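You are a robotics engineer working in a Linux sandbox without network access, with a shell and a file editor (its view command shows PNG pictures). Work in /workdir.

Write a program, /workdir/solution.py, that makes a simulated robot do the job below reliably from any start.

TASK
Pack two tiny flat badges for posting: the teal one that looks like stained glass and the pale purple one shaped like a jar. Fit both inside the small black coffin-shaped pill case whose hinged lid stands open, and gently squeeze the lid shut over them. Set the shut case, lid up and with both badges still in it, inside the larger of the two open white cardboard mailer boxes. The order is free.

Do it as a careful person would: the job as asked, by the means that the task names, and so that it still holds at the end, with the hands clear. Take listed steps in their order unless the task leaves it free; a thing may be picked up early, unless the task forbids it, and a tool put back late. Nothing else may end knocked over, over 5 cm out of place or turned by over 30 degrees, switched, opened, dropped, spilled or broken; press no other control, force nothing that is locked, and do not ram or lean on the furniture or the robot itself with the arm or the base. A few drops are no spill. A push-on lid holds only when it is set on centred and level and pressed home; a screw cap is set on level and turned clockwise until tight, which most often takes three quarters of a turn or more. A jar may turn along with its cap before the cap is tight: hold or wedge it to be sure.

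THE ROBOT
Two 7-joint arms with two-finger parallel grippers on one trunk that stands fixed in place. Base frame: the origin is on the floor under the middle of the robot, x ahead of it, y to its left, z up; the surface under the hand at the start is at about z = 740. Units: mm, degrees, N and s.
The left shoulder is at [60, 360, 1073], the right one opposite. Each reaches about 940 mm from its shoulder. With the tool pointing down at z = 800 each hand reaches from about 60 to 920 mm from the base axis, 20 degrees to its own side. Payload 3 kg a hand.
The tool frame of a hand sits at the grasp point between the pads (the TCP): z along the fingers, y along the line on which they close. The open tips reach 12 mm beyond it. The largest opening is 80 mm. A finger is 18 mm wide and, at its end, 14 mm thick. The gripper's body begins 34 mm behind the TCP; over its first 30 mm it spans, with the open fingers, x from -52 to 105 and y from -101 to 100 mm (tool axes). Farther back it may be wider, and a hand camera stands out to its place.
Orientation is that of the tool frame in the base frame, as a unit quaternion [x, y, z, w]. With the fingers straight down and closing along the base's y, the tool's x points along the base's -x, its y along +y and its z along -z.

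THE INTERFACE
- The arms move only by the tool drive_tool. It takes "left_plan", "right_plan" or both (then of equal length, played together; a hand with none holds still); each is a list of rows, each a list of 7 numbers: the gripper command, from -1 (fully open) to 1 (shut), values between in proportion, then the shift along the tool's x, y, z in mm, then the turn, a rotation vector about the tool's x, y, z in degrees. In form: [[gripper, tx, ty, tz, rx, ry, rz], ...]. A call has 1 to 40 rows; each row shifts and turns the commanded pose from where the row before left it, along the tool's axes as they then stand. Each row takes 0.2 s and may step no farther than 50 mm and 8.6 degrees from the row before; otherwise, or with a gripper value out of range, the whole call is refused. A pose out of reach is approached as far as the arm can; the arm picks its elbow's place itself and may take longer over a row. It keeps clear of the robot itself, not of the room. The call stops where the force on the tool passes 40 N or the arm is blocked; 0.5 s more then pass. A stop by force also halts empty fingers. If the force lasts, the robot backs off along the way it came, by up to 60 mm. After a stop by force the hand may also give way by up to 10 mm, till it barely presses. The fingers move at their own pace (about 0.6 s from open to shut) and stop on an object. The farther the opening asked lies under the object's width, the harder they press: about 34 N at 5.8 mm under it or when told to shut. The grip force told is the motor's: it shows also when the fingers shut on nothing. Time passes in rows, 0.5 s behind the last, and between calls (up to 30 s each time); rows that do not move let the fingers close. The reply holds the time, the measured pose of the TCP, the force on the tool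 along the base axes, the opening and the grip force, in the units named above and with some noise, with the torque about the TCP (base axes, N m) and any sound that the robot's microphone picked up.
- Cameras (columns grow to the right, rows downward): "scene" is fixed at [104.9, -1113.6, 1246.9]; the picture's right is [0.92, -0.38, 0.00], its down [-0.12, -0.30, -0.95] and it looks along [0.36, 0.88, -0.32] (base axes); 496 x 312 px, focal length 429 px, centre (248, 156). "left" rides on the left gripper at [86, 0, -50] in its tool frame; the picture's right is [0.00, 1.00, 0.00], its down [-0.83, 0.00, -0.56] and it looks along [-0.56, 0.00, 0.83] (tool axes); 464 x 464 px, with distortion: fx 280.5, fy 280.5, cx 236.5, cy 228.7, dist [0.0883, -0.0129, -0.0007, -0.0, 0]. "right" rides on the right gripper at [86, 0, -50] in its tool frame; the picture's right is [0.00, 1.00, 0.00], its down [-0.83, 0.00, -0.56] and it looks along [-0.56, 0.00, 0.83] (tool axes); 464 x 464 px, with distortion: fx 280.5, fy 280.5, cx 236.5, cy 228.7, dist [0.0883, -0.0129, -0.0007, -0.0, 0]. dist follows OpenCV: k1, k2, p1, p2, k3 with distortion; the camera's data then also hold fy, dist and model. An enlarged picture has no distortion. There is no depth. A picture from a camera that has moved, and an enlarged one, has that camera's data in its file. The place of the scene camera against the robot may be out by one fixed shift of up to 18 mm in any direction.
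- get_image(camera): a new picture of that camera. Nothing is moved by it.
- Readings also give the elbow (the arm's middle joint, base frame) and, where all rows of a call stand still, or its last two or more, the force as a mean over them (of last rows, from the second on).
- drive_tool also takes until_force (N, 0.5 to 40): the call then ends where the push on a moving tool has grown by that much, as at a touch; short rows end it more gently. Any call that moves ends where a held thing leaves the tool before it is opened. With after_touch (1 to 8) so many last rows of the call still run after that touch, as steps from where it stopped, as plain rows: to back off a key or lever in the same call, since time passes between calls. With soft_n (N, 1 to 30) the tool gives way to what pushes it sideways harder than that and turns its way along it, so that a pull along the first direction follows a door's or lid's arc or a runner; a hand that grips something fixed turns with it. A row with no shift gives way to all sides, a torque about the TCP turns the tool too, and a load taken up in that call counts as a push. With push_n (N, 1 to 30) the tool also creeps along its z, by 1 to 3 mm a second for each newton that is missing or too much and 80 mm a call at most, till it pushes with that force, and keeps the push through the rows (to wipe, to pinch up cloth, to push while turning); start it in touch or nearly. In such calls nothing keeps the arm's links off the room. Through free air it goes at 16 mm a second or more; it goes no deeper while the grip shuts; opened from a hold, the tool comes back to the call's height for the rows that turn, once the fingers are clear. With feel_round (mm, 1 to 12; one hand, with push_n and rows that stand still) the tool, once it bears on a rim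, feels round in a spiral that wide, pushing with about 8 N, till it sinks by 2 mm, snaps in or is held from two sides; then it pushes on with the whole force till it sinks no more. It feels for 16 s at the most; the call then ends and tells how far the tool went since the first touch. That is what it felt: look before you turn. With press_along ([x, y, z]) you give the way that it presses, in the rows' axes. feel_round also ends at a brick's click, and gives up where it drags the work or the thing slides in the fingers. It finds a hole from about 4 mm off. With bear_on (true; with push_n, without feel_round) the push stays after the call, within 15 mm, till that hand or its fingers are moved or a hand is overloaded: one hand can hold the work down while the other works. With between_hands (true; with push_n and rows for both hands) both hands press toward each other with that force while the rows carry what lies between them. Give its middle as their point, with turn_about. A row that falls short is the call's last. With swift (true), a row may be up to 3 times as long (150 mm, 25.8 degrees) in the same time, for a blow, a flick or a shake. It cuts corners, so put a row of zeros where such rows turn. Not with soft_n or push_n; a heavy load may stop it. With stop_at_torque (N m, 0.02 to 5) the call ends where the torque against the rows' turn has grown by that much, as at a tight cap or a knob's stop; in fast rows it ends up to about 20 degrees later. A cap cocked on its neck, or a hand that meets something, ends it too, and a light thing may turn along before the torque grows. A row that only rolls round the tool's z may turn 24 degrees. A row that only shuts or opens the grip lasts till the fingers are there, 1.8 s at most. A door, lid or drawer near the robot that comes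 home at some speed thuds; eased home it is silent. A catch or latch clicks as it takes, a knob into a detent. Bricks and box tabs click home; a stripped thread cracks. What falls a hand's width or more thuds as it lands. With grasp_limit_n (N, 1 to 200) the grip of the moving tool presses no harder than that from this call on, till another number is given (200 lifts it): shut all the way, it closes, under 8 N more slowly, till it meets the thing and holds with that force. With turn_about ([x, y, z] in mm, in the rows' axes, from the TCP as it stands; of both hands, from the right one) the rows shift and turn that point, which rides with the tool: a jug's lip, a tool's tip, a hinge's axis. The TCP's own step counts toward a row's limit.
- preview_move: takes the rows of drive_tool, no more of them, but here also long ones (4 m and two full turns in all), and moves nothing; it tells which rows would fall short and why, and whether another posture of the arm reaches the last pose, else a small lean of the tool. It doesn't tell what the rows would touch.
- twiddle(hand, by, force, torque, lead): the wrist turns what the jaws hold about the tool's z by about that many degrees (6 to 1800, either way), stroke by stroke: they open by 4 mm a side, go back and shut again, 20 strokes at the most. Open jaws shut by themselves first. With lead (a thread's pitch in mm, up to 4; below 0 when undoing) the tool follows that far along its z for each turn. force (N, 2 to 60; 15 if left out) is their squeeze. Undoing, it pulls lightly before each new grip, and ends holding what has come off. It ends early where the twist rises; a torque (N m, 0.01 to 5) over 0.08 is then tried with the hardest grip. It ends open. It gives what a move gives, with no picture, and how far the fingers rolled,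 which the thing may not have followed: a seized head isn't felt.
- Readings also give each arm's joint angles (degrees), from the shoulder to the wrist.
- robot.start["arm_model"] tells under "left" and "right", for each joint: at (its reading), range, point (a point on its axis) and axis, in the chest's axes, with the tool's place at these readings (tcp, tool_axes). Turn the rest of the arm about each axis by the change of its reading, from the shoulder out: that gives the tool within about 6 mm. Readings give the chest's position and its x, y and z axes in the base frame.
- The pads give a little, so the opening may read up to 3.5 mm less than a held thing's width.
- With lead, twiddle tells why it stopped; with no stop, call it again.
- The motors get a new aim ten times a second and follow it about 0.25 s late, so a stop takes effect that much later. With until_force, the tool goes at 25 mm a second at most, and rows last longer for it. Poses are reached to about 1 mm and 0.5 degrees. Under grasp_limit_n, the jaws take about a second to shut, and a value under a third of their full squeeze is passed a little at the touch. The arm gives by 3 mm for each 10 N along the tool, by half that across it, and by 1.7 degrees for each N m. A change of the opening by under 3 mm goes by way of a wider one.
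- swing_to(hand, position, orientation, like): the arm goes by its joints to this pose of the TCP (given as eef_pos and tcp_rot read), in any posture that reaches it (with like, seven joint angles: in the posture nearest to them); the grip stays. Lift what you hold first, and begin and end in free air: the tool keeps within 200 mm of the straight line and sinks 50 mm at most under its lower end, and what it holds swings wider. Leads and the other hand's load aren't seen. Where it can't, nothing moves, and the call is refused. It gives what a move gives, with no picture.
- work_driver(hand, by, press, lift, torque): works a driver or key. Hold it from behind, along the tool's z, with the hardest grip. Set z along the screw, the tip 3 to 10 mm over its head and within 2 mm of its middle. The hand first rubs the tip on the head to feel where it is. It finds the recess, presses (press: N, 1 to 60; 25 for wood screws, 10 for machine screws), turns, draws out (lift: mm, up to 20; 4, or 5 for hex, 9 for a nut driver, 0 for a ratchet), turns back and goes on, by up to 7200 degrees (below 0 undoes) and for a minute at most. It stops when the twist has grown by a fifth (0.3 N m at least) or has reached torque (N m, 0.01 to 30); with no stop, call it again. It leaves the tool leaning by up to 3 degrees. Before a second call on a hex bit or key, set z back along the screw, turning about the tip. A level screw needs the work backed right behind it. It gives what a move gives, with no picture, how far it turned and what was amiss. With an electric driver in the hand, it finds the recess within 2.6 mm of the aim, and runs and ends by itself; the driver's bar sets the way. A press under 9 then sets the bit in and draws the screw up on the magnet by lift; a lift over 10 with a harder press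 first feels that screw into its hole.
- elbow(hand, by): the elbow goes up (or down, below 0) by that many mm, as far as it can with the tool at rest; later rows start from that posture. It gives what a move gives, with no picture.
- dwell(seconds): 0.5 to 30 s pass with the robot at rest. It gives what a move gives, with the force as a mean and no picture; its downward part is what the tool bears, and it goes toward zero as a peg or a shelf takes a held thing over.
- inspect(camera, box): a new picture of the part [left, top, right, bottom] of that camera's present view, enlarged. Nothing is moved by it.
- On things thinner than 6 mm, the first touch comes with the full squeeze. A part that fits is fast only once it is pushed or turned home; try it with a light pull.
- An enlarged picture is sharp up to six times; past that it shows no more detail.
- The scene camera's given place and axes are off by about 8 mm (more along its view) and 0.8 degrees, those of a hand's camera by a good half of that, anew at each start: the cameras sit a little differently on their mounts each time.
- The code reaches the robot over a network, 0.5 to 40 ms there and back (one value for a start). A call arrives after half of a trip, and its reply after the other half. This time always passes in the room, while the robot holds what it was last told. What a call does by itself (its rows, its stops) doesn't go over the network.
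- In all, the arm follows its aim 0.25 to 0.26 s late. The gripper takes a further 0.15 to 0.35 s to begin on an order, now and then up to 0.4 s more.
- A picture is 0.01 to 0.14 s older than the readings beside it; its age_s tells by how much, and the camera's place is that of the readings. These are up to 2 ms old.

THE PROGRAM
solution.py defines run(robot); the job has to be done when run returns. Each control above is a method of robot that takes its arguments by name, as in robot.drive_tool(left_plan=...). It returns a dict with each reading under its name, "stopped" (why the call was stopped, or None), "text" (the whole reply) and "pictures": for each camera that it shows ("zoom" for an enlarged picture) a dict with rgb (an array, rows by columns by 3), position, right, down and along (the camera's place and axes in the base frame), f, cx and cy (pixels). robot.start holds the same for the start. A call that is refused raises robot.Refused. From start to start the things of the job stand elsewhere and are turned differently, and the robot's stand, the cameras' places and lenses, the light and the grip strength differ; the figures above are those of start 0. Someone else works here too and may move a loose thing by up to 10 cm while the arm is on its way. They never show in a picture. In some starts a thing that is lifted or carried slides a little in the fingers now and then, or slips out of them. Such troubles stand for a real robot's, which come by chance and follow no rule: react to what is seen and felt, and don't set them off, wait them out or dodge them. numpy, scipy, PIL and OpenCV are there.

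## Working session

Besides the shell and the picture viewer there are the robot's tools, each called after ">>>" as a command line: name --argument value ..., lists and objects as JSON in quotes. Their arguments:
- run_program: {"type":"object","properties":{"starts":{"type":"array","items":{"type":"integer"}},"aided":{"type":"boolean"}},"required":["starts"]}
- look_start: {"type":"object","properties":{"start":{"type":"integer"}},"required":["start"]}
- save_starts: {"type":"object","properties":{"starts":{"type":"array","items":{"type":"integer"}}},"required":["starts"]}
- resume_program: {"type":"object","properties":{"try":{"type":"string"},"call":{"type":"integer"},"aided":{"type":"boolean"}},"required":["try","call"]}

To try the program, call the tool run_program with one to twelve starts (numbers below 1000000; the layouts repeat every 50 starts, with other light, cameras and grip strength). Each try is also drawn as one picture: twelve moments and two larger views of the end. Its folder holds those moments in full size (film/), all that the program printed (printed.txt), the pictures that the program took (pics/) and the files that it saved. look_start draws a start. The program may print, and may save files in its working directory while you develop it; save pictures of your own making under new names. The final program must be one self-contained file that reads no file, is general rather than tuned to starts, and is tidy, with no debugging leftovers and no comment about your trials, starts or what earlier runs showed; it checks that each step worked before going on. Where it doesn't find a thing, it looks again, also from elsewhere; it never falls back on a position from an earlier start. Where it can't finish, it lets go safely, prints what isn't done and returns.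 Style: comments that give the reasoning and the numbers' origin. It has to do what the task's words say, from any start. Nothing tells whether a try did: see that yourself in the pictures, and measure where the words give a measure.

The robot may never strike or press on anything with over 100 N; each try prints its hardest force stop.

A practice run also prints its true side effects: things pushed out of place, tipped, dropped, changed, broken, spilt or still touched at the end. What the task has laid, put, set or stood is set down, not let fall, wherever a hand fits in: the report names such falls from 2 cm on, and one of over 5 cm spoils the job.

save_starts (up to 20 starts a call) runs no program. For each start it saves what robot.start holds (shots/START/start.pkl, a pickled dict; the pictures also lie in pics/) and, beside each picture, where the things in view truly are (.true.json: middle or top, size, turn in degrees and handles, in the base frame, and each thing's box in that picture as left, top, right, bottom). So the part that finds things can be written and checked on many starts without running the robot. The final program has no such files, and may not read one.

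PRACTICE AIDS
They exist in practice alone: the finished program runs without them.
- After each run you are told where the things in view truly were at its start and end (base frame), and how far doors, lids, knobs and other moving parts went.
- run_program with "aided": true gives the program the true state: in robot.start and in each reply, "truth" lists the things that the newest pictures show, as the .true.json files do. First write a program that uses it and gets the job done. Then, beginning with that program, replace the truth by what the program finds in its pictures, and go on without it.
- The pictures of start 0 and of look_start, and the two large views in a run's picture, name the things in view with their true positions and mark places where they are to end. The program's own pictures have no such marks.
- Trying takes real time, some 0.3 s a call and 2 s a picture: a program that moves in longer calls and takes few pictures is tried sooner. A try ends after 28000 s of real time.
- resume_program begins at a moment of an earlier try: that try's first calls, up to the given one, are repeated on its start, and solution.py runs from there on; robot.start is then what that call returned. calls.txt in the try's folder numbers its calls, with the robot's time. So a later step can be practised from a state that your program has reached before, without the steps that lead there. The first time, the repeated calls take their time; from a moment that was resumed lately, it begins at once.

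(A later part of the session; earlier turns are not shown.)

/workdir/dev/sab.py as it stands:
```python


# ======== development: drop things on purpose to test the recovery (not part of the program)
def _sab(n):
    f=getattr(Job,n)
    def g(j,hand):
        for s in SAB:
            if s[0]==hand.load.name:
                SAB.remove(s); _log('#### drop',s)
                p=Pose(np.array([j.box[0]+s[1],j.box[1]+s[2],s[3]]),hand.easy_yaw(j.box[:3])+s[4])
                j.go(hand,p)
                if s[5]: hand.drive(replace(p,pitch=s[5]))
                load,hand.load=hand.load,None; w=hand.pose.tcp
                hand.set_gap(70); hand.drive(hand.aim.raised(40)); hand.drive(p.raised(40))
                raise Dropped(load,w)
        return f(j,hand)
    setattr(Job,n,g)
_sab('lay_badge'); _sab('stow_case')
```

View /workdir/runs/024_start125/film.png

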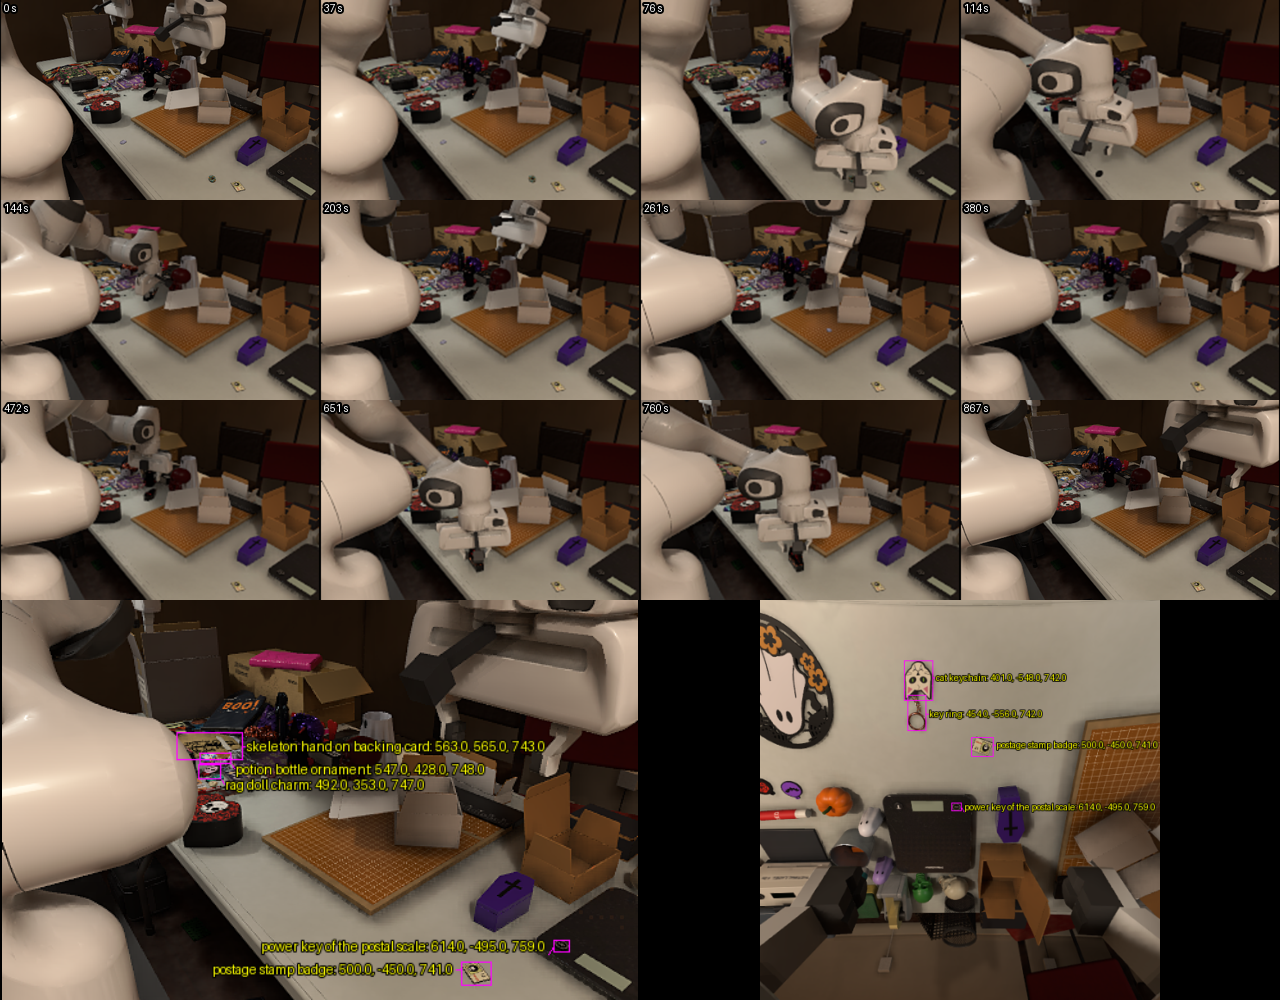

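```bash
cd /workdir; ls; wc -l src/*; ls runs | tail -8; cat mk.sh; cat mks.sh
```

```text
dev
mk.sh
mks.sh
pics
runs
shots
solution.py
src
start0
tab.py
tmp
  341 src/a_view.py
  103 src/b_map.py
  335 src/c_find.py
  301 src/d_plan.py
  169 src/e_hand.py
  463 src/f_job.py
 1712 total
021_start78
022_start78
023_start103
023_start105
023_start122
023_start135
024_start118
024_start125
cd /workdir; if [ "$1" = final ]; then cat src/*.py > solution.py; else cat src/*.py dev/trace.py > solution.py; fi; python -c "import solution" && wc -l solution.py
cd /workdir; cat src/*.py dev/trace.py dev/sab.py > solution.py; echo "SAB=$1" >> solution.py; python -c "import solution"
```

```bash
cd /workdir; cat src/a_view.py src/b_map.py
```

```text
"""Pack two badges into the coffin pill case, shut it and set it into the large white mailer.

Both hand cameras first look the table over. Those pictures calibrate the cameras and give a
height map, against which every pose of a hand is checked. Each thing is measured again from
close by just before it is touched, and each step is checked before the next one begins.
Lengths are in mm, angles in degrees, forces in N.
"""
import copy
import itertools
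from dataclasses import dataclass, replace
from functools import cached_property, lru_cache

import cv2
import numpy as np
from scipy import ndimage
from scipy.optimize import least_squares
from scipy.spatial import ConvexHull
from scipy.spatial.transform import Rotation

TABLE = 740.0  # given; a touch with the fingertips has the last word
UP = np.array([0.0, 0.0, 1.0])


class Stuck(Exception):
    """A step cannot be done as things stand; the text says why."""


# ---------------------------------------------------------------- geometry


def turn(axis, degrees):
    return cv2.Rodrigues(np.radians(degrees) * np.eye(3)["xyz".index(axis)])[0]


def heading(yaw):
    return np.array([np.cos(np.radians(yaw)), np.sin(np.radians(yaw)), 0.0])


def bearing(vector):
    return float(np.degrees(np.arctan2(vector[1], vector[0])))


def wrapped(degrees, period=360.0):
    return (degrees + period / 2) % period - period / 2


def pointing_down(yaw, pitch=0.0, roll=0.0):
    """Tool axes with the fingers down. At yaw 0 they close along the base's y and the camera
    is on the robot's side; a pitch of 34 makes the camera look straight down."""
    return turn("z", yaw) @ np.diag([-1.0, 1.0, -1.0]) @ turn("y", pitch) @ turn("x", roll)


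def placed(points, spot):
    """Points of a thing's own frame in the base frame. A spot begins (x, y, z of its foot, yaw)."""
    return np.asarray(points, float) @ turn("z", spot[3]).T + spot[:3]


def prism(outline, low, high):
    return np.array([(x, y, z) for z in (low, high) for x, y in outline], float)


def block(xs, ys, zs):
    return np.array(list(itertools.product(xs, ys, zs)), float)


# The hand in its tool frame, from the given sizes and from pictures of it.
TIP = 12.3  # the fingertips lie this far beyond the TCP
PAD = 14.6  # thickness of a finger's end
CAMERA_AT = np.array([86.0, 0.0, -50.0])


def finger_blocks(gap):
    """Each finger as three blocks (x, y and z ranges), for it widens from its end upward."""
    return [
        ((-wide, wide), (side * gap / 2, side * (gap / 2 + thick)), zs)
        for side in (-1, 1)
        for wide, thick, zs in ((8.8, PAD, (-5, TIP)), (11, 20, (-13, -5)), (11, 26, (-34, -13)))
    ]


def hand_blocks(gap):
    body = ((-21, 21), (-101, 101), (-103, -34))
    motor = ((-52, -21), (-16, 16), (-80, -44))
    stalk = ((21, 73), (-13, 13), (-100, -65))
    camera = [((73, 100), (-13, 13), (-82, -47)), ((100, 110), (-13, 13), (-82, -60))]
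    return finger_blocks(gap) + [body, motor, stalk] + camera


# ---------------------------------------------------------------- pictures


class Grid:
    """Square cells on a level plane: rows run along x, columns along y."""

    def __init__(self, low, high, cell):
        self.cell = cell
        self.first = np.array(low[:2], float) + cell / 2
        self.shape = tuple(int(round((b - a) / cell)) for a, b in zip(low[:2], high[:2]))

    @classmethod
    def around(cls, middle, reach, cell):
        return cls(np.array(middle[:2]) - reach, np.array(middle[:2]) + reach, cell)

    def index(self, points):
        return (np.asarray(points)[..., :2] - self.first) / self.cell

    def point(self, index):
        return self.first + np.asarray(index, float) * self.cell

    def read(self, layer, points):
        index = np.clip(np.rint(self.index(points)).astype(int), 0, np.array(self.shape) - 1)
        return layer[index[..., 0], index[..., 1]]

    def covered(self, parts):
        """The cells under convex parts."""
        mask = np.zeros(self.shape, np.uint8)
        for part in parts:
            corners = np.rint(self.index(part)[:, ::-1] * 16).astype(np.int32)
            cv2.fillConvexPoly(mask, cv2.convexHull(corners), 1, shift=4)
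        return mask > 0


class View:
    """A picture of a hand camera, undistorted, with the place that it was taken from."""

    def __init__(self, picture, mount, tcp, axes, gap):
        self.tcp, self.axes, self.gap = tcp, axes, gap
        self.told_place = np.array(picture["position"], float)
        told_axes = np.column_stack([picture[key] for key in ("right", "down", "along")])
        self.told_axes = Rotation.from_matrix(told_axes).as_matrix()
        # The given centre counts from the picture's edge, OpenCV's from the first pixel's middle.
        self.lens = np.array([[picture["f"], 0, picture["cx"] - 0.5],
                              [0, picture.get("fy", picture["f"]), picture["cy"] - 0.5],
                              [0, 0, 1]])
        self.size = picture["rgb"].shape[1::-1]
        maps = cv2.initUndistortRectifyMap(self.lens, np.array(picture.get("dist", [0.0] * 5)),
                                           None, self.lens, self.size, cv2.CV_32FC1)
        self.rgb = cv2.remap(picture["rgb"], *maps, cv2.INTER_CUBIC, borderMode=cv2.BORDER_REPLICATE)
        self.grey = self.rgb.mean(axis=2, dtype=np.float32)
        self.framed = cv2.remap(np.ones(self.grey.shape, np.uint8), *maps, cv2.INTER_NEAREST) > 0
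        self.remount(mount)
        self.mask_fingers()

    def remount(self, mount):
        """mount: how the camera truly sits, as a shift and a turn in its own axes."""
        self.place = self.told_place + self.told_axes @ mount[:3]
        self.look = self.told_axes @ Rotation.from_rotvec(mount[3:], degrees=True).as_matrix()

    def mask_fingers(self):
        self.clear = self.framed.copy()
        for ranges in finger_blocks(self.gap):
            self.hide(block(*ranges))

    def hide(self, tool_points):
        """Leave out the pixels behind a convex thing that rides with the tool."""
        self.clear &= ~self.silhouette([tool_points @ self.axes.T + self.tcp])

    def silhouette(self, parts):
        """The pixels that show convex parts, and 2 mm round them."""
        mask = np.zeros(self.clear.shape, np.uint8)
        for part in parts:
            corners = self.project((part[:, None] + block(*[(-2, 2)] * 3)).reshape(-1, 3))
            cv2.fillConvexPoly(mask, cv2.convexHull(np.rint(corners).astype(np.int32)), 1)
        return mask > 0

    def project(self, points):
        seen = (np.asarray(points, float) - self.place) @ self.look @ self.lens.T
        return seen[..., :2] / np.maximum(seen[..., 2:], 1.0)

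    def rays(self, pixels):
        rays = np.column_stack([pixels, np.ones(len(pixels))]) @ np.linalg.inv(self.lens).T @ self.look.T
        return rays / np.linalg.norm(rays, axis=1, keepdims=True)

    def shadow(self, points, z):
        """Where points seem to lie on the level z, seen from here."""
        rays = np.asarray(points, float) - self.place
        return self.place + rays * (z - self.place[2]) / rays[:, 2:]

    def shows(self, points):
        columns, rows = np.rint(self.project(np.atleast_2d(points))).astype(int).T
        inside = (columns >= 0) & (rows >= 0) & (columns < self.size[0]) & (rows < self.size[1])
        return inside & self.clear[rows * inside, columns * inside]

    def mm_per_pixel(self, point):
        return float((np.asarray(point) - self.place) @ self.look[:, 2]) / self.lens[0, 0]

    def plane(self, grid, z, axes=np.eye(3), origin=np.zeros(3)):
        """The homography from the cells of grid, on the level z of some frame, to pixels."""
        cells = np.array([[0, grid.cell, grid.first[0]], [grid.cell, 0, grid.first[1]], [0, 0, z]])
        cells = axes @ cells
        cells[:, 2] += origin - self.place
        return self.lens @ self.look.T @ cells

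    def flatten(self, layer, grid, z, outside=0, how=cv2.INTER_LINEAR, **frame):
        """A layer of this picture as it would look from straight above if all lay on level z."""
        return cv2.warpPerspective(layer, self.plane(grid, z, **frame), grid.shape[::-1],
                                   flags=how | cv2.WARP_INVERSE_MAP, borderValue=(outside,) * 4)

    def flat_clear(self, grid, z):
        return self.flatten(self.clear.astype(np.uint8), grid, z, how=cv2.INTER_NEAREST) > 0


def blurred(layer, sigma):
    return cv2.GaussianBlur(np.asarray(layer, np.float32), (0, 0), sigma)


def disc(radius):
    return cv2.getStructuringElement(cv2.MORPH_ELLIPSE, (2 * int(round(radius)) + 1,) * 2)


def grown(mask, radius):
    return cv2.dilate(mask.astype(np.uint8), disc(radius)) > 0


def calibrate(views):
    """The true mount of a hand camera, which is off by up to 11 mm: the one with which the
    rays through matching spots of its pictures meet. None if the pictures share too little."""
    sift = cv2.SIFT_create(nfeatures=900, contrastThreshold=0.02, enable_precise_upscale=True)
    found = [sift.detectAndCompute(view.grey.astype(np.uint8), view.clear.astype(np.uint8))
             for view in views]
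    pairs = []
    for i, j in itertools.combinations(range(len(views)), 2):
        if min(len(found[i][0]), len(found[j][0])) > 5:
            matches = [best for best, second in cv2.BFMatcher().knnMatch(found[i][1], found[j][1], k=2)
                       if best.distance < 0.75 * second.distance]
            if len(matches) > 5:
                pairs.append((views[i], np.array([found[i][0][m.queryIdx].pt for m in matches]),
                              views[j], np.array([found[j][0][m.trainIdx].pt for m in matches])))

    def misses(mount):
        """By how many pixels each two rays miss each other, and at what height."""
        for view in views:
            view.remount(mount)
        miss, height = [np.zeros(0)], [np.zeros(0)]
        for a, pixels_a, b, pixels_b in pairs:
            ray_a, ray_b, base = a.rays(pixels_a), b.rays(pixels_b), b.place - a.place
            across = np.cross(ray_a, ray_b)
            square = np.maximum((across ** 2).sum(axis=1), 1e-12)
            far_a = (np.cross(base, ray_b) * across).sum(axis=1) / square
            far_b = (np.cross(base, ray_a) * across).sum(axis=1) / square
            miss.append(across @ base / np.sqrt(square) / np.hypot(far_a, far_b) * a.lens[0, 0])
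            height.append(a.place[2] + ray_a[:, 2] * far_a)
        return np.concatenate(miss), np.concatenate(height)

    mount = np.zeros(6)
    pull = np.array([0.05] * 3 + [0.4] * 3)  # weakly toward the told mount
    for gate, noise in ((20.0, 3.0), (3.0, 0.5), (1.2, 0.3)):
        miss, height = misses(mount)
        good = (np.abs(miss) < gate) & (height > TABLE - 20) & (height < TABLE + 160)
        if good.sum() < 80:
            return None
        mount = least_squares(lambda m: np.r_[misses(m)[0][good], m * pull], mount,
                              loss="cauchy", f_scale=noise).x
    for view in views:
        view.remount(mount)
        view.mask_fingers()
    return mount


def outline_of(view, parts, common):
    """Points all along the outline of convex parts in a picture: of what they cover together,
    or of what they have in common. Gives the mix of the parts' corners that makes each point,
    and the outward direction there."""
    corners = view.project(np.vstack(parts))
    starts = np.cumsum([0] + [len(part) for part in parts])
    hulls = [start + cv2.convexHull(corners[start:end].astype(np.float32), returnPoints=False).ravel()
             for start, end in zip(starts, starts[1:])]
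    sides = []
    for hull in hulls:
        step = corners[np.roll(hull, -1)] - corners[hull]
        length = np.maximum(np.linalg.norm(step, axis=1), 1e-9)
        sides.append((length, step[:, ::-1] * [1, -1] / length[:, None]))
    spacing = max(1.5, sum(length.sum() for length, _ in sides) / 260)
    slit = 3 / view.mm_per_pixel(parts[0].mean(axis=0))  # narrower gaps between parts don't show
    mixes, normals = [], []
    for own, (hull, (length, outward)) in enumerate(zip(hulls, sides)):
        along = np.arange(spacing / 2, length.sum(), spacing)
        side = np.searchsorted(np.cumsum(length), along)
        share = 1 - (np.cumsum(length)[side] - along) / length[side]
        mix = np.zeros((len(side), len(corners)))
        mix[np.arange(len(side)), hull[side]] = 1 - share
        mix[np.arange(len(side)), np.roll(hull, -1)[side]] += share
        keep = np.ones(len(side), bool)
        for other, out in itertools.product(set(range(len(parts))) - {own}, (0, 0 if common else slit)):
            probes = mix @ corners + out * outward[side]
            beyond = ((probes[:, None] - corners[hulls[other]]) * sides[other][1]).sum(axis=2)
            keep &= (beyond.max(axis=1) < 0) == common
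        mixes.append(mix[keep])
        normals.append(outward[side][keep])
    return np.vstack(mixes), np.vstack(normals)


def fit_outline(parts_at, start, trust, views, shade, step, reaches, common=False):
    """Move a model until its outline lies on the pictures' edges.

    parts_at(values) gives the model's convex parts; trust tells how far each value may be off
    at the start. shade(view) is a layer that falls by at least step from inside the outline to
    outside it. reaches (mm) are how far to look for that edge, round by round. Gives the values
    and the share of the outline that has such an edge within 0.8 mm (or 1.2 pixels) of it.
    """
    start, trust = np.array(start, float), np.array(trust, float)
    change, values, support = np.zeros(len(start)), start, 0.0
    layers = [blurred(shade(view), max(0.6, view.lens[0, 0] / 900)) for view in views]
    for reach in reaches:
        parts = parts_at(values)
        corners = np.vstack(parts)
        edges, count = [], 0
        for view, layer in zip(views, layers):
            mix, normal = outline_of(view, parts, common)
            shown = view.shows(mix @ corners)
            if shown.sum() < 10:
                continue
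            mix, normal = mix[shown], normal[shown]
            scale = view.mm_per_pixel(corners.mean(axis=0))
            pace = max(0.5, 0.2 / scale)  # pixels between samples; a fall is taken over 6 of them
            half = int(np.ceil(max(reach / scale, 2.0) / pace))
            offsets = pace * np.arange(-half - 3, half + 4)
            pixels = view.project(mix @ corners)
            lines = (pixels[:, None] + offsets[:, None] * normal[:, None]).astype(np.float32)
            profile = cv2.remap(layer, lines, None, cv2.INTER_LINEAR, borderMode=cv2.BORDER_REPLICATE)
            fall = profile[:, :-6] - profile[:, 6:]
            peak = np.clip(fall.argmax(axis=1), 1, 2 * half - 1)
            before, at, after = (fall[np.arange(len(peak)), peak + k] for k in (-1, 0, 1))
            fine = np.clip((after - before) / np.maximum(4 * at - 2 * (before + after), 1e-6), -1, 1)
            target = pixels + (pace * (peak - half + fine))[:, None] * normal
            good = at > step
            edges.append((view, mix[good], normal[good], target[good], scale / max(0.8, 1.2 * scale)))
            count += len(good)
        if not count:
            return values, 0.0

        def misses(trial):
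            points = np.vstack(parts_at(trial))
            return np.concatenate([((view.project(mix @ points) - target) * normal).sum(axis=1) * unit
                                   for view, mix, normal, target, unit in edges])

        change = least_squares(lambda c: np.r_[misses(start + c * trust), 0.3 * c], change,
                               loss="cauchy", f_scale=max(0.4, reach / 4), max_nfev=12).x
        values = start + change * trust
        support = (np.abs(misses(values)) < 1).sum() / count
    return values, support


# ---------------------------------------------------------------- the height map


def table_coloured(view):
    """Pixels that may show the bare table: its grey, in light or shade, under any colour cast."""
    rgb = blurred(view.rgb, 1.0) + 4
    grey = rgb.mean(axis=2)
    bright = np.percentile(grey[view.clear], 90)
    tint = np.log(rgb / grey[..., None])
    pale = view.clear & (grey > 0.5 * bright) & (grey < 250) & (np.abs(tint).max(axis=2) < 0.2)
    cast = np.median(tint[pale], axis=0) if pale.sum() > 500 else np.zeros(3)
    neutral = (np.abs(tint - cast).max(axis=2) < 0.11) | (rgb.min(axis=2) > 235)
    return neutral & (grey > 0.25 * bright)


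class HeightMap:
    """How high things stand on the table, and where it is bare.

    Where the pictures, laid on a level, agree in their fine detail, a surface lies on that level.
    Space in front of such a surface, or in front of table-coloured pixels, is free. All else is
    taken as solid, so plain dark things come out too large rather than too small.
    The parts named as loose are looked through: they are going to be moved.
    """

    grid = Grid((240, -600), (960, 420), 2.0)  # all of the table that the arms reach
    levels = np.arange(TABLE - 2, TABLE + 160, 3.0)

    def __init__(self, views, loose):
        grid, levels = self.grid, self.levels
        agreement = self.agreement(views, loose)
        depths, votes, seen = [], 0, 0
        for view in views:
            through = view.silhouette(loose)
            coloured = table_coloured(view) | through
            best = np.where(through, 1, 0.15).astype(np.float32)
            depth = np.where(coloured, TABLE, 2000).astype(np.float32)
            for z, layer in zip(levels, agreement):
                score = cv2.warpPerspective(layer, view.plane(grid, z), view.size)
                depth[score > best] = z
                best = np.maximum(best, score)
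            depths.append(np.where(view.clear, depth, np.float32(3000)))
            clear = view.flat_clear(grid, TABLE)
            votes = votes + clear * view.flatten(coloured.astype(np.float32), grid, TABLE + 1)
            seen = seen + clear
        bare = cv2.medianBlur((votes > np.maximum(0.4 * seen, 1.5)).astype(np.uint8), 5) > 0
        # Nothing stands between the robot and the table's front edge, where the bare table sets in.
        share = bare.sum(axis=1) / np.maximum((seen > 1).sum(axis=1), 100)
        front = np.argmax(np.convolve(np.r_[np.zeros(10), share], [1] * 10 + [-1] * 10, "valid")) + 3

        self.top = np.full(grid.shape, TABLE, np.float32)
        self.edges = np.zeros_like(agreement)
        below = np.ones(grid.shape, bool)
        for k, z in enumerate(levels[1:], 1):
            free, watched = np.zeros((2, *grid.shape), np.uint8)
            for view, depth in zip(views, depths):
                behind = view.flatten(depth, grid, z, 3000, cv2.INTER_NEAREST)
                free += behind < z - 3.1
                watched += behind < 3000
            solid = free < np.maximum(1, 0.3 * watched)
            solid[:front] = False
            self.edges[k] = np.maximum(agreement[k], 0) * solid
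            # What neither shows detail nor rests on something is a blind spot in mid-air.
            below = solid & (grown(below, 1) | (agreement[k] > 0.15))
            self.top[below] = z
        self.top = cv2.medianBlur(self.top, 5)  # specks under 6 mm across are grain
        # So are thin low streaks within 36 mm of the parts looked through: the rims of their shadows.
        thick = ndimage.binary_opening(~bare | (self.top > TABLE + 5), disc(3))
        streaks = grown(grid.covered(loose), 18) & ~thick & (self.top < TABLE + 15)
        self.top[streaks], bare[streaks] = TABLE, True
        # Plain white card looks like the table, but is ringed by its own high edge.
        ring = grown(self.top > TABLE + 30, 5)
        ringed = grown(ndimage.binary_fill_holes(ring) & ~ring, 6)
        self.top[ringed] = np.maximum(self.top, cv2.dilate(self.top, disc(30)).clip(0, TABLE + 75))[ringed]
        self.bare = bare & (self.top < TABLE + 5)
        self.bare[:front] = False

    def agreement(self, views, loose):
        """For each level and cell, the mean correlation of all pairs of pictures, less what
        so few pictures would reach by chance."""
        details = []
        for view in views:
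            log = np.log(blurred(view.rgb, 0.7) + 25)
            grey = log.mean(axis=2)
            detail = np.dstack([grey, (log[..., 0] - log[..., 2]) / 2, log[..., 1] - grey])
            usable = ~grown(~view.clear | view.silhouette(loose), 6)
            details.append(np.dstack([detail - blurred(detail, 3.0), usable]).astype(np.float32))
        layers = []
        for z in self.levels:
            total = np.zeros((*self.grid.shape, 3), np.float32)
            own, count = np.zeros((2, *self.grid.shape), np.float32)
            for view, detail in zip(views, details):
                flat = view.flatten(detail, self.grid, z)
                usable, flat = flat[..., 3] > 0.99, flat[..., :3]
                power = np.einsum("ijk,ijk->ij", flat, flat)
                gain = usable / np.sqrt(blurred(power, 1.8) + 0.03 ** 2)  # 0.03 is above the grain
                total += flat * gain[..., None]
                own += power * gain ** 2
                count += usable
            mean = (np.einsum("ijk,ijk->ij", total, total) - own) / np.maximum(count * (count - 1), 1)
            layers.append(blurred(mean, 1.8) * (count >= 3) - 0.7 / np.maximum(count, 1))
        return np.array(layers, np.float32)
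```

```bash
cd /workdir; cat src/c_find.py
```

```text
# ---------------------------------------------------------------- the pill case

# Measured by triangulation from close pictures. In the case's frame +y points to the coffin's
# head and +x to its front, the side with the catch; the hinge runs along the back of the leg.
CASE_OUTLINE = np.array([(-10.2, -45.9), (10.7, -43.4), (20.6, 19.3),
                         (10.6, 46.4), (-9.3, 44.1), (-22.2, 8.3)])
CASE_CAVITY = np.array([(-7.8, -43.1), (8.5, -41.2), (18.0, 19.1),
                        (8.9, 43.7), (-7.5, 41.8), (-19.6, 8.1)])
CASE_FLOOR, CASE_RIM, CASE_TOP = 3.0, 15.3, 20.4
HINGE_AT, HINGE_AXIS = np.array([-11.5, -38.1, 15.1]), heading(101.6)
LID_OPEN = 115.0  # the hinge's stop


def case_parts(case):
    """The corners of the tray and of the lid; case is (x, y, z, yaw, angle of the lid)."""
    swing = Rotation.from_rotvec(-case[4] * HINGE_AXIS, degrees=True).as_matrix()
    lid = (prism(CASE_OUTLINE, CASE_RIM + 0.2, CASE_TOP) - HINGE_AT) @ swing.T + HINGE_AT
    return [placed(prism(CASE_OUTLINE, 0, CASE_RIM), case), placed(lid, case)]


def darkness(view, point):
    """0 for the ground's grey round point, 1 for black. The case's glossy walls mirror the table
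    at a third of its brightness; on this scale they count as mostly dark."""
    grid = Grid.around(point, 75, 3.0)
    near = view.flatten(view.grey, grid, point[2])[view.flat_clear(grid, point[2])]
    ground = max(np.percentile(near if len(near) > 100 else view.grey, 75), 20)
    return (np.log(2 / (np.maximum(view.grey / ground, 0.15) + 1)) / np.log(2 / 1.15)).astype(np.float32)


def case_shows(views, case):
    """The share of the case's outline at this spot that is darker 2 mm inside than 2 mm outside.
    It is over a half where the case is, even in the hand's shadow, and by chance a third at most."""
    parts, darker, count = case_parts(case), 0, 0
    for view in views:
        mix, normal = outline_of(view, parts, False)
        points = mix @ np.vstack(parts)
        pixels, out = view.project(points), normal * 2 / view.mm_per_pixel(case[:3])
        inner, outer = cv2.remap(blurred(darkness(view, case), 0.7), np.float32([pixels - out, pixels + out]),
                                 None, cv2.INTER_LINEAR)
        shown = view.shows(points)
        darker += np.sum((inner > 0.3) & (inner > outer + 0.1) & shown)
        count += max(shown.sum(), len(points) / 3)
    return darker / count


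def fit_case(views, guess, reaches=(4, 2.5, 1.5)):
    """The case's place from its black outline, and how well the pictures bear it out: over 0.55
    in poor light and over 0.8 in good, but under 0.5 for an outline that is 5 mm off or more."""
    case, support = fit_outline(case_parts, guess, (8, 8, 0, 8, 0), views,
                                lambda view: darkness(view, guess), 0.1, reaches)
    return case, (support + case_shows(views, case)) / 2


def nearest_views(views, point, count):
    showing = [view for view in views if view.shows(point + block((-40, 40), (-40, 40), [0])).all()]
    return sorted(showing, key=lambda view: np.linalg.norm(view.place - point))[:count]


def match_case(views, middle, reach, lid):
    """The place within reach of middle where the case's silhouette stands out best."""
    cell, half, rim = 2.0, 90, middle[2] + CASE_RIM
    grid, stamp = Grid.around(middle, reach + half, cell), Grid.around(middle, half, cell)
    layers = [view.flatten(darkness(view, middle) * view.clear, grid, rim) for view in views]
    best = (-np.inf, None)
    for yaw in range(0, 360, 10):
        parts, total = case_parts(np.r_[middle, yaw, lid]), 0
        for view, layer in zip(views, layers):
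            inside = stamp.covered([view.shadow(part, rim) for part in parts])
            ring = grown(inside, 4) & ~inside
            pattern = (inside / inside.sum() - ring / ring.sum()).astype(np.float32)
            total = total + cv2.matchTemplate(layer, pattern, cv2.TM_CCORR)
        if total.max() > best[0]:
            shift = np.array(np.unravel_index(total.argmax(), total.shape)) * cell - reach
            best = (total.max(), np.r_[middle[:2] + shift, middle[2], yaw, lid])
    return best[1]


def find_case(views, lids, near=None, floor=TABLE):
    """The likeliest place of the case, anywhere or within 120 mm of near, and its fit_case score."""
    grid = HeightMap.grid if near is None else Grid.around(near, 120, 2.0)
    total, count = 0, 0
    for view in views:
        clear = view.flat_clear(grid, floor + CASE_RIM)
        layer = -np.log(view.grey + 20)
        total = total + clear * view.flatten(layer - np.median(layer[view.clear]), grid, floor + CASE_RIM)
        count = count + clear
    dark = total / np.maximum(count, 1)
    # A dark patch some 50 mm across, with lighter surroundings.
    patch = (blurred(dark, 6) - blurred(dark, 20)) * (count >= min(3, len(views)))
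    peaks = np.argwhere((patch == ndimage.maximum_filter(patch, 25)) & (patch > 0.1))
    fits = [(None, 0.0)]
    for peak in sorted(peaks, key=lambda p: -patch[tuple(p)])[:8]:
        middle = np.r_[grid.point(peak), floor]
        if close := nearest_views(views, middle, 4):
            fits += [fit_case(close, match_case(close, middle, 44, lid), (9, 5, 3, 1.5)) for lid in lids]
    return max(fits, key=lambda fit: fit[1])


# ---------------------------------------------------------------- the mailer

# The larger mailer's inside, from close pictures. The smaller one is only 62 wide and 30 deep.
BOX_LENGTH, BOX_WIDTH, BOX_DEPTH = 155.5, 103.7, 66.0
BOX_FLAP = 46.0  # length of the dust flaps on its short walls
FLAP_LEANS = {-1: 35.0, 1: 6.0}  # how far they lean outward, at the -x and the +x end


def rectangle(length, width, z):
    return np.array([(-1, -1, 0), (1, -1, 0), (1, 1, 0), (-1, 1, 0)]) * [length / 2, width / 2, 0] + z * UP


def box_parts(box):
    """The floor and the inner edge of the rim; box is (x, y, z of its floor, yaw of its length)."""
    return [placed(rectangle(BOX_LENGTH, BOX_WIDTH, up), box) for up in (0, BOX_DEPTH)]


def brownness(view):
    rgb = view.rgb.astype(np.float32) + 12
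    return np.log(rgb[..., 0] / rgb[..., 2])


def fit_box(views, guess, reaches=(8, 4, 2, 1.5)):
    """The box's place from what shows of its brown floor between its white walls."""
    return fit_outline(box_parts, guess, (8, 8, 2, 5), views, brownness, 0.15, reaches, common=True)


def find_box(views, heights):
    """The large mailer: a rim of its size in the height map, white, round a brown floor."""
    grid = heights.grid
    levels = (heights.levels > TABLE + BOX_DEPTH - 6) & (heights.levels < TABLE + BOX_DEPTH + 45)
    edges, zs = heights.edges[levels], heights.levels[levels]
    stamp, guesses = Grid.around((0, 0), 101, grid.cell), []
    for yaw in range(0, 180, 3):
        outer, inner = (stamp.covered([placed(rectangle(BOX_LENGTH + more, BOX_WIDTH + more, 0), (0, 0, 0, yaw))])
                        for more in (6, -4))
        rim = (outer & ~inner).astype(np.float32)
        score = cv2.filter2D(edges.max(axis=0), -1, rim / rim.sum(), borderType=cv2.BORDER_CONSTANT)
        for peak in np.argwhere((score == ndimage.maximum_filter(score, 21)) & (score > 0.1)):
            guesses.append((score[tuple(peak)], *grid.point(peak), yaw, np.argwhere(rim) + peak - 50))
    tried, best = [], (0.5, None)
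    for _, x, y, yaw, cells in sorted(guesses, key=lambda guess: -guess[0]):
        if len(tried) == 8 or any(np.hypot(x - a, y - b) < 15 and abs(wrapped(yaw - c, 180)) < 15
                                  for a, b, c in tried):
            continue
        tried.append((x, y, yaw))
        rows, columns = np.clip(cells, 0, np.array(grid.shape) - 1).T
        rim = zs[edges[:, rows, columns].sum(axis=1).argmax()]
        close = nearest_views(views, np.array([x, y, rim]), 4)
        if close:
            box, support = fit_box(close, (x, y, rim - BOX_DEPTH, yaw))
            if support > best[0]:
                best = (support, box)
    if best[1] is None:
        return None
    return max(best[1], best[1] + [0, 0, 0, 180], key=lambda box: flap_contrast(views, box))


def holds_case(box, view):
    """Whether the red cross on top of the case's lid shows over the mailer's brown floor.
    It has some 350 square mm, and red outdoes green in it twice as much as in the floor."""
    grid, z = Grid.around(box, 100, 1.0), box[2] + CASE_TOP
    red, green, blue = cv2.split(log_colours(view, grid, z))
    cross = (red > green + 0.7) & (blue > green - 0.2) & view.flat_clear(grid, z)
    return np.sum(cross & grid.covered(box_parts(box))) > 90


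def flap_tip(end):
    """The free edge of the dust flap on one end, in the box's frame."""
    out, up = BOX_FLAP * heading(90 - FLAP_LEANS[end])[:2]
    return block([end * (BOX_LENGTH / 2 + out)], (-BOX_WIDTH / 2, BOX_WIDTH / 2), [BOX_DEPTH + up])


def flap_contrast(views, box):
    """How clearly the pictures show the free edge of the far-leaning flap where box has it."""
    total = 0.0
    for view in nearest_views(views, box[:3] + BOX_DEPTH * UP, 8):
        pixels = view.project(placed(np.linspace(*flap_tip(-1), 30)[3:-3], box))
        normal = (pixels[-1] - pixels[0])[::-1] * [1, -1] / np.linalg.norm(pixels[-1] - pixels[0])
        strips = np.float32([pixels + out * normal for out in np.arange(-3.5, 4)])
        colours = cv2.remap(np.log(blurred(view.rgb, 0.6) + 20), strips, None, cv2.INTER_LINEAR)
        steps = np.linalg.norm(colours[3:] - colours[:-3], axis=2)
        total += min(np.percentile(steps, 25, axis=1).max(), 0.25)  # a weak edge in all beats a strong one
    return total


def box_ends():
    """The short walls and their flaps with the 80 mm behind them, in the box's frame."""
    plates = []
    for end in FLAP_LEANS:
        rim = block([end * BOX_LENGTH / 2], (-BOX_WIDTH / 2, BOX_WIDTH / 2), [BOX_DEPTH])
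        plates += [np.vstack([rim, rim - BOX_DEPTH * UP]), np.vstack([rim, flap_tip(end)])]
    return [np.vstack([plate, plate + [80 * np.sign(plate[0, 0]), 0, 0]]) for plate in plates]


# ---------------------------------------------------------------- the badges

TEAL, JAR, BACK = "teal badge", "jar badge", "plain dark back of either"
# Their colours against the table's, as logarithms, and by how much light and camera change them:
# brightness, green over red, blue over green, and the scatter of red over blue. The last is large
# for the teal badge's teal and orange panes, the third for the jar's lavender.
BADGE_COLOUR = {TEAL: ((-0.52, 0.04, -0.095, 0.17), (0.28, 0.06, 0.07, 0.11)),
                JAR: ((-0.09, -0.01, 0.14, 0.035), (0.25, 0.04, 0.06, 0.04)),
                BACK: ((-1.1, 0.0, 0.0, 0.03), (0.45, 0.1, 0.1, 0.08))}


def badge_parts(badge):
    """Both are 24 long and 19 wide: one an oval 3 thick, the other an octagon 2 thick."""
    return [placed(block((-12, 12), (-9.5, 9.5), (0, 3)), badge)]


def log_colours(view, grid, z):
    """The picture laid on the level z, smoothed so that near and far pictures come out alike."""
    scale = (view.place[2] - z) / view.lens[0, 0]
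    return np.log(view.flatten(blurred(view.rgb, 0.5 * grid.cell / scale), grid, z) + 15)


def unlikeness(kind, colours, cell):
    """How far the 16 mm disc round each cell is from a badge's colours; under 1 it may be one."""
    weights = disc(8 / cell) / disc(8 / cell).sum()
    red, green, blue = cv2.split(cv2.filter2D(colours, -1, weights))
    square = cv2.filter2D((colours[..., 0] - colours[..., 2]) ** 2, -1, weights)
    scatter = np.sqrt(np.maximum(square - (red - blue) ** 2, 0))
    usual, leeway = BADGE_COLOUR[kind]
    seen = np.dstack([(red + green + blue) / 3, green - red, blue - green, scatter])
    return np.sqrt((((seen - usual) / leeway) ** 4).sum(axis=2))


def measure_badge(view, near, floor):
    """The place of the badge within 8 mm of near, and how cleanly it stands out (1 at best).
    Its print and its edge are fine detail; the table and the shadows on it have none."""
    cell = 0.5
    grid = Grid.around(near, 28, cell)
    points = grid.point(np.indices(grid.shape).transpose(1, 2, 0))
    radius = np.linalg.norm(points - near[:2], axis=2)
    colours = log_colours(view, grid, floor + 1.2)
    fine = max(1.2, 1.5 * view.mm_per_pixel(np.r_[near[:2], floor]))
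    detail = blurred(np.linalg.norm(colours - blurred(colours, fine / cell), axis=2), 0.6 / cell)
    busy = detail > max(0.45 * np.percentile(detail[radius < 12], 70), 0.03)  # 0.03 is above the grain
    busy = ndimage.binary_fill_holes(cv2.morphologyEx(np.uint8(busy), cv2.MORPH_CLOSE, disc(2.5 / cell)))
    inside, ring = radius < 10.5, (radius > 14.5) & (radius < 18)
    score = cv2.filter2D(busy.astype(np.float32), -1, inside / inside.sum() - ring / ring.sum())
    score = blurred(score, 1 / cell) * (radius < 8)
    middle = points[np.unravel_index(score.argmax(), score.shape)]
    patch = busy & (np.linalg.norm(points - middle, axis=2) < 15.5)
    patch = points[ndimage.binary_opening(patch, disc(3 / cell))]
    if len(patch) < 10:
        return np.r_[middle, floor, 0], 0.0
    # Seen at a slant, the badge's 2.5 mm side adds to its length toward the camera.
    slant = (middle - view.place[:2]) / (view.place[2] - floor) * 2.5
    spread = np.cov(patch.T) - 2.6 * np.outer(slant, slant) / max(np.linalg.norm(slant), 1e-6)
    return np.r_[patch.mean(axis=0), floor, bearing(np.linalg.eigh(spread)[1][:, 1])], score.max()


def find_badge(views, kind, near=None, possible=lambda spot: True):
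    """Where most of the pictures show this badge on the table, anywhere or within 150 mm of near;
    else None."""
    cell, floor = 2.0, TABLE
    grid = HeightMap.grid if near is None else Grid.around(near, 180, cell)
    sightings = []
    for view in views:
        ground = cv2.medianBlur(view.flatten(view.rgb, grid, floor + 1), 31).astype(np.float32)
        unlike = unlikeness(kind, log_colours(view, grid, floor + 1) - np.log(ground + 15), cell)
        unlike[grown(~view.flat_clear(grid, floor), 12 / cell)] = np.inf
        labels, count = ndimage.label(unlike < 1.3)
        patches = sorted(range(1, count + 1), key=lambda label: -np.sum(labels == label))
        centres = map(grid.point, ndimage.center_of_mass(unlike < 1.3, labels, patches))
        for centre in itertools.islice(filter(possible, centres), 4):
            badge, score = measure_badge(view, centre, floor)
            if score > 0.5 and grid.read(unlike, badge) < 1.3:
                sightings.append(np.r_[badge, score])
    if not sightings:
        return None
    sightings = np.array(sightings)
    together = np.linalg.norm(sightings[:, None, :2] - sightings[:, :2], axis=2) < 4
    group = sightings[together[np.argmax(together @ sightings[:, 4])]]
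    if len(group) < min(2, len(views)):
        return None
    yaw = np.angle(np.exp(2j * np.radians(group[:, 3])).sum(), deg=True) / 2
    return np.r_[np.median(group[:, :3], axis=0), yaw]


def change(before, after, gone):
    """How much each pixel differs from an earlier picture from the same spot, from 0 to 1.
    Parts that are known to be gone are painted out of the earlier one."""
    emptied = cv2.inpaint(before.rgb, before.silhouette(gone).astype(np.uint8), 3, cv2.INPAINT_TELEA)
    onto = after.plane(HeightMap.grid, TABLE) @ np.linalg.inv(before.plane(HeightMap.grid, TABLE))
    emptied = cv2.warpPerspective(emptied, onto, after.size, borderMode=cv2.BORDER_REPLICATE)
    old, new = (np.log(blurred(rgb, 1) + 15) for rgb in (emptied, after.rgb))
    old += blurred(np.clip(new - old, -0.3, 0.3), 25)  # the exposure differs
    # Shadows come and go: they take up to half the light, of all colours alike.
    old += np.clip((new - old).mean(axis=2, keepdims=True), -0.7, 0.7)
    beyond = np.maximum(new - cv2.dilate(old, disc(1)), cv2.erode(old, disc(1)) - new)
    return np.minimum(np.linalg.norm(np.maximum(beyond, 0), axis=2) / 0.3, 1)


def find_fallen(earlier, gone, views, known, heights):
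    """A badge that lies on some low thing: a spot of its size that is new since the earlier
    pictures and is none of the known parts. None if there is no such spot."""
    grid, total, count = heights.grid, 0, 0
    points = np.dstack([grid.point(np.indices(grid.shape).transpose(1, 2, 0)), heights.top])
    for before, after in zip(earlier, views):
        pixels = after.project(points).astype(np.float32)
        usable = cv2.remap(np.float32(after.clear & ~grown(after.silhouette(known), 4)), pixels, None,
                           cv2.INTER_NEAREST)
        total += usable * cv2.remap(change(before, after, gone), pixels, None, cv2.INTER_LINEAR)
        count += usable
    changed = total / np.maximum(count, 2)
    radius = np.linalg.norm(np.indices((27, 27)) - 13, axis=0) * grid.cell
    inside, ring = radius < 9, (radius > 17) & (radius < 25)
    score = cv2.filter2D(changed, -1, inside / inside.sum() - ring / ring.sum())
    score *= ~heights.bare & (heights.top < TABLE + 60)
    if score.max() < 0.4:
        return None
    peak = points[np.unravel_index(score.argmax(), score.shape)]
    patch = points[(changed > 0.5) & (np.linalg.norm(points[..., :2] - peak[:2], axis=2) < 16)]
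    floor = np.median(patch[:, 2]) - 2  # the map shows the badge's top
    return np.r_[patch[:, :2].mean(axis=0), floor if floor > TABLE + 5 else TABLE,
                 bearing(np.linalg.eigh(np.cov(patch[:, :2].T))[1][:, 1])]


def lies_in(case, kind, view):
    """Whether the case's black tray shows this badge's own colour. Some 110 square mm of the one
    are teal and 230 of the other lavender; glare on the empty tray is neither."""
    grid, z = Grid.around(case, 70, 0.5), case[2] + CASE_FLOOR + 3
    colours, clear = log_colours(view, grid, z), view.flat_clear(grid, z)
    tray = grid.covered([placed(prism(CASE_CAVITY, 0, 0), case)]) & clear
    if not tray.any():
        return False
    light = colours.mean(axis=2)
    colours -= np.median(colours[clear & (light >= np.median(light[clear]))], axis=0)
    (red, green, blue), light = cv2.split(colours), colours.mean(axis=2)
    if kind == TEAL:
        return np.sum(tray & (green > red + 0.2) & (light > -1.3)) * grid.cell ** 2 > 30
    return np.sum(tray & (blue > green + 0.08) & (red > green - 0.04) & (light > -0.9)) * grid.cell ** 2 > 60
```

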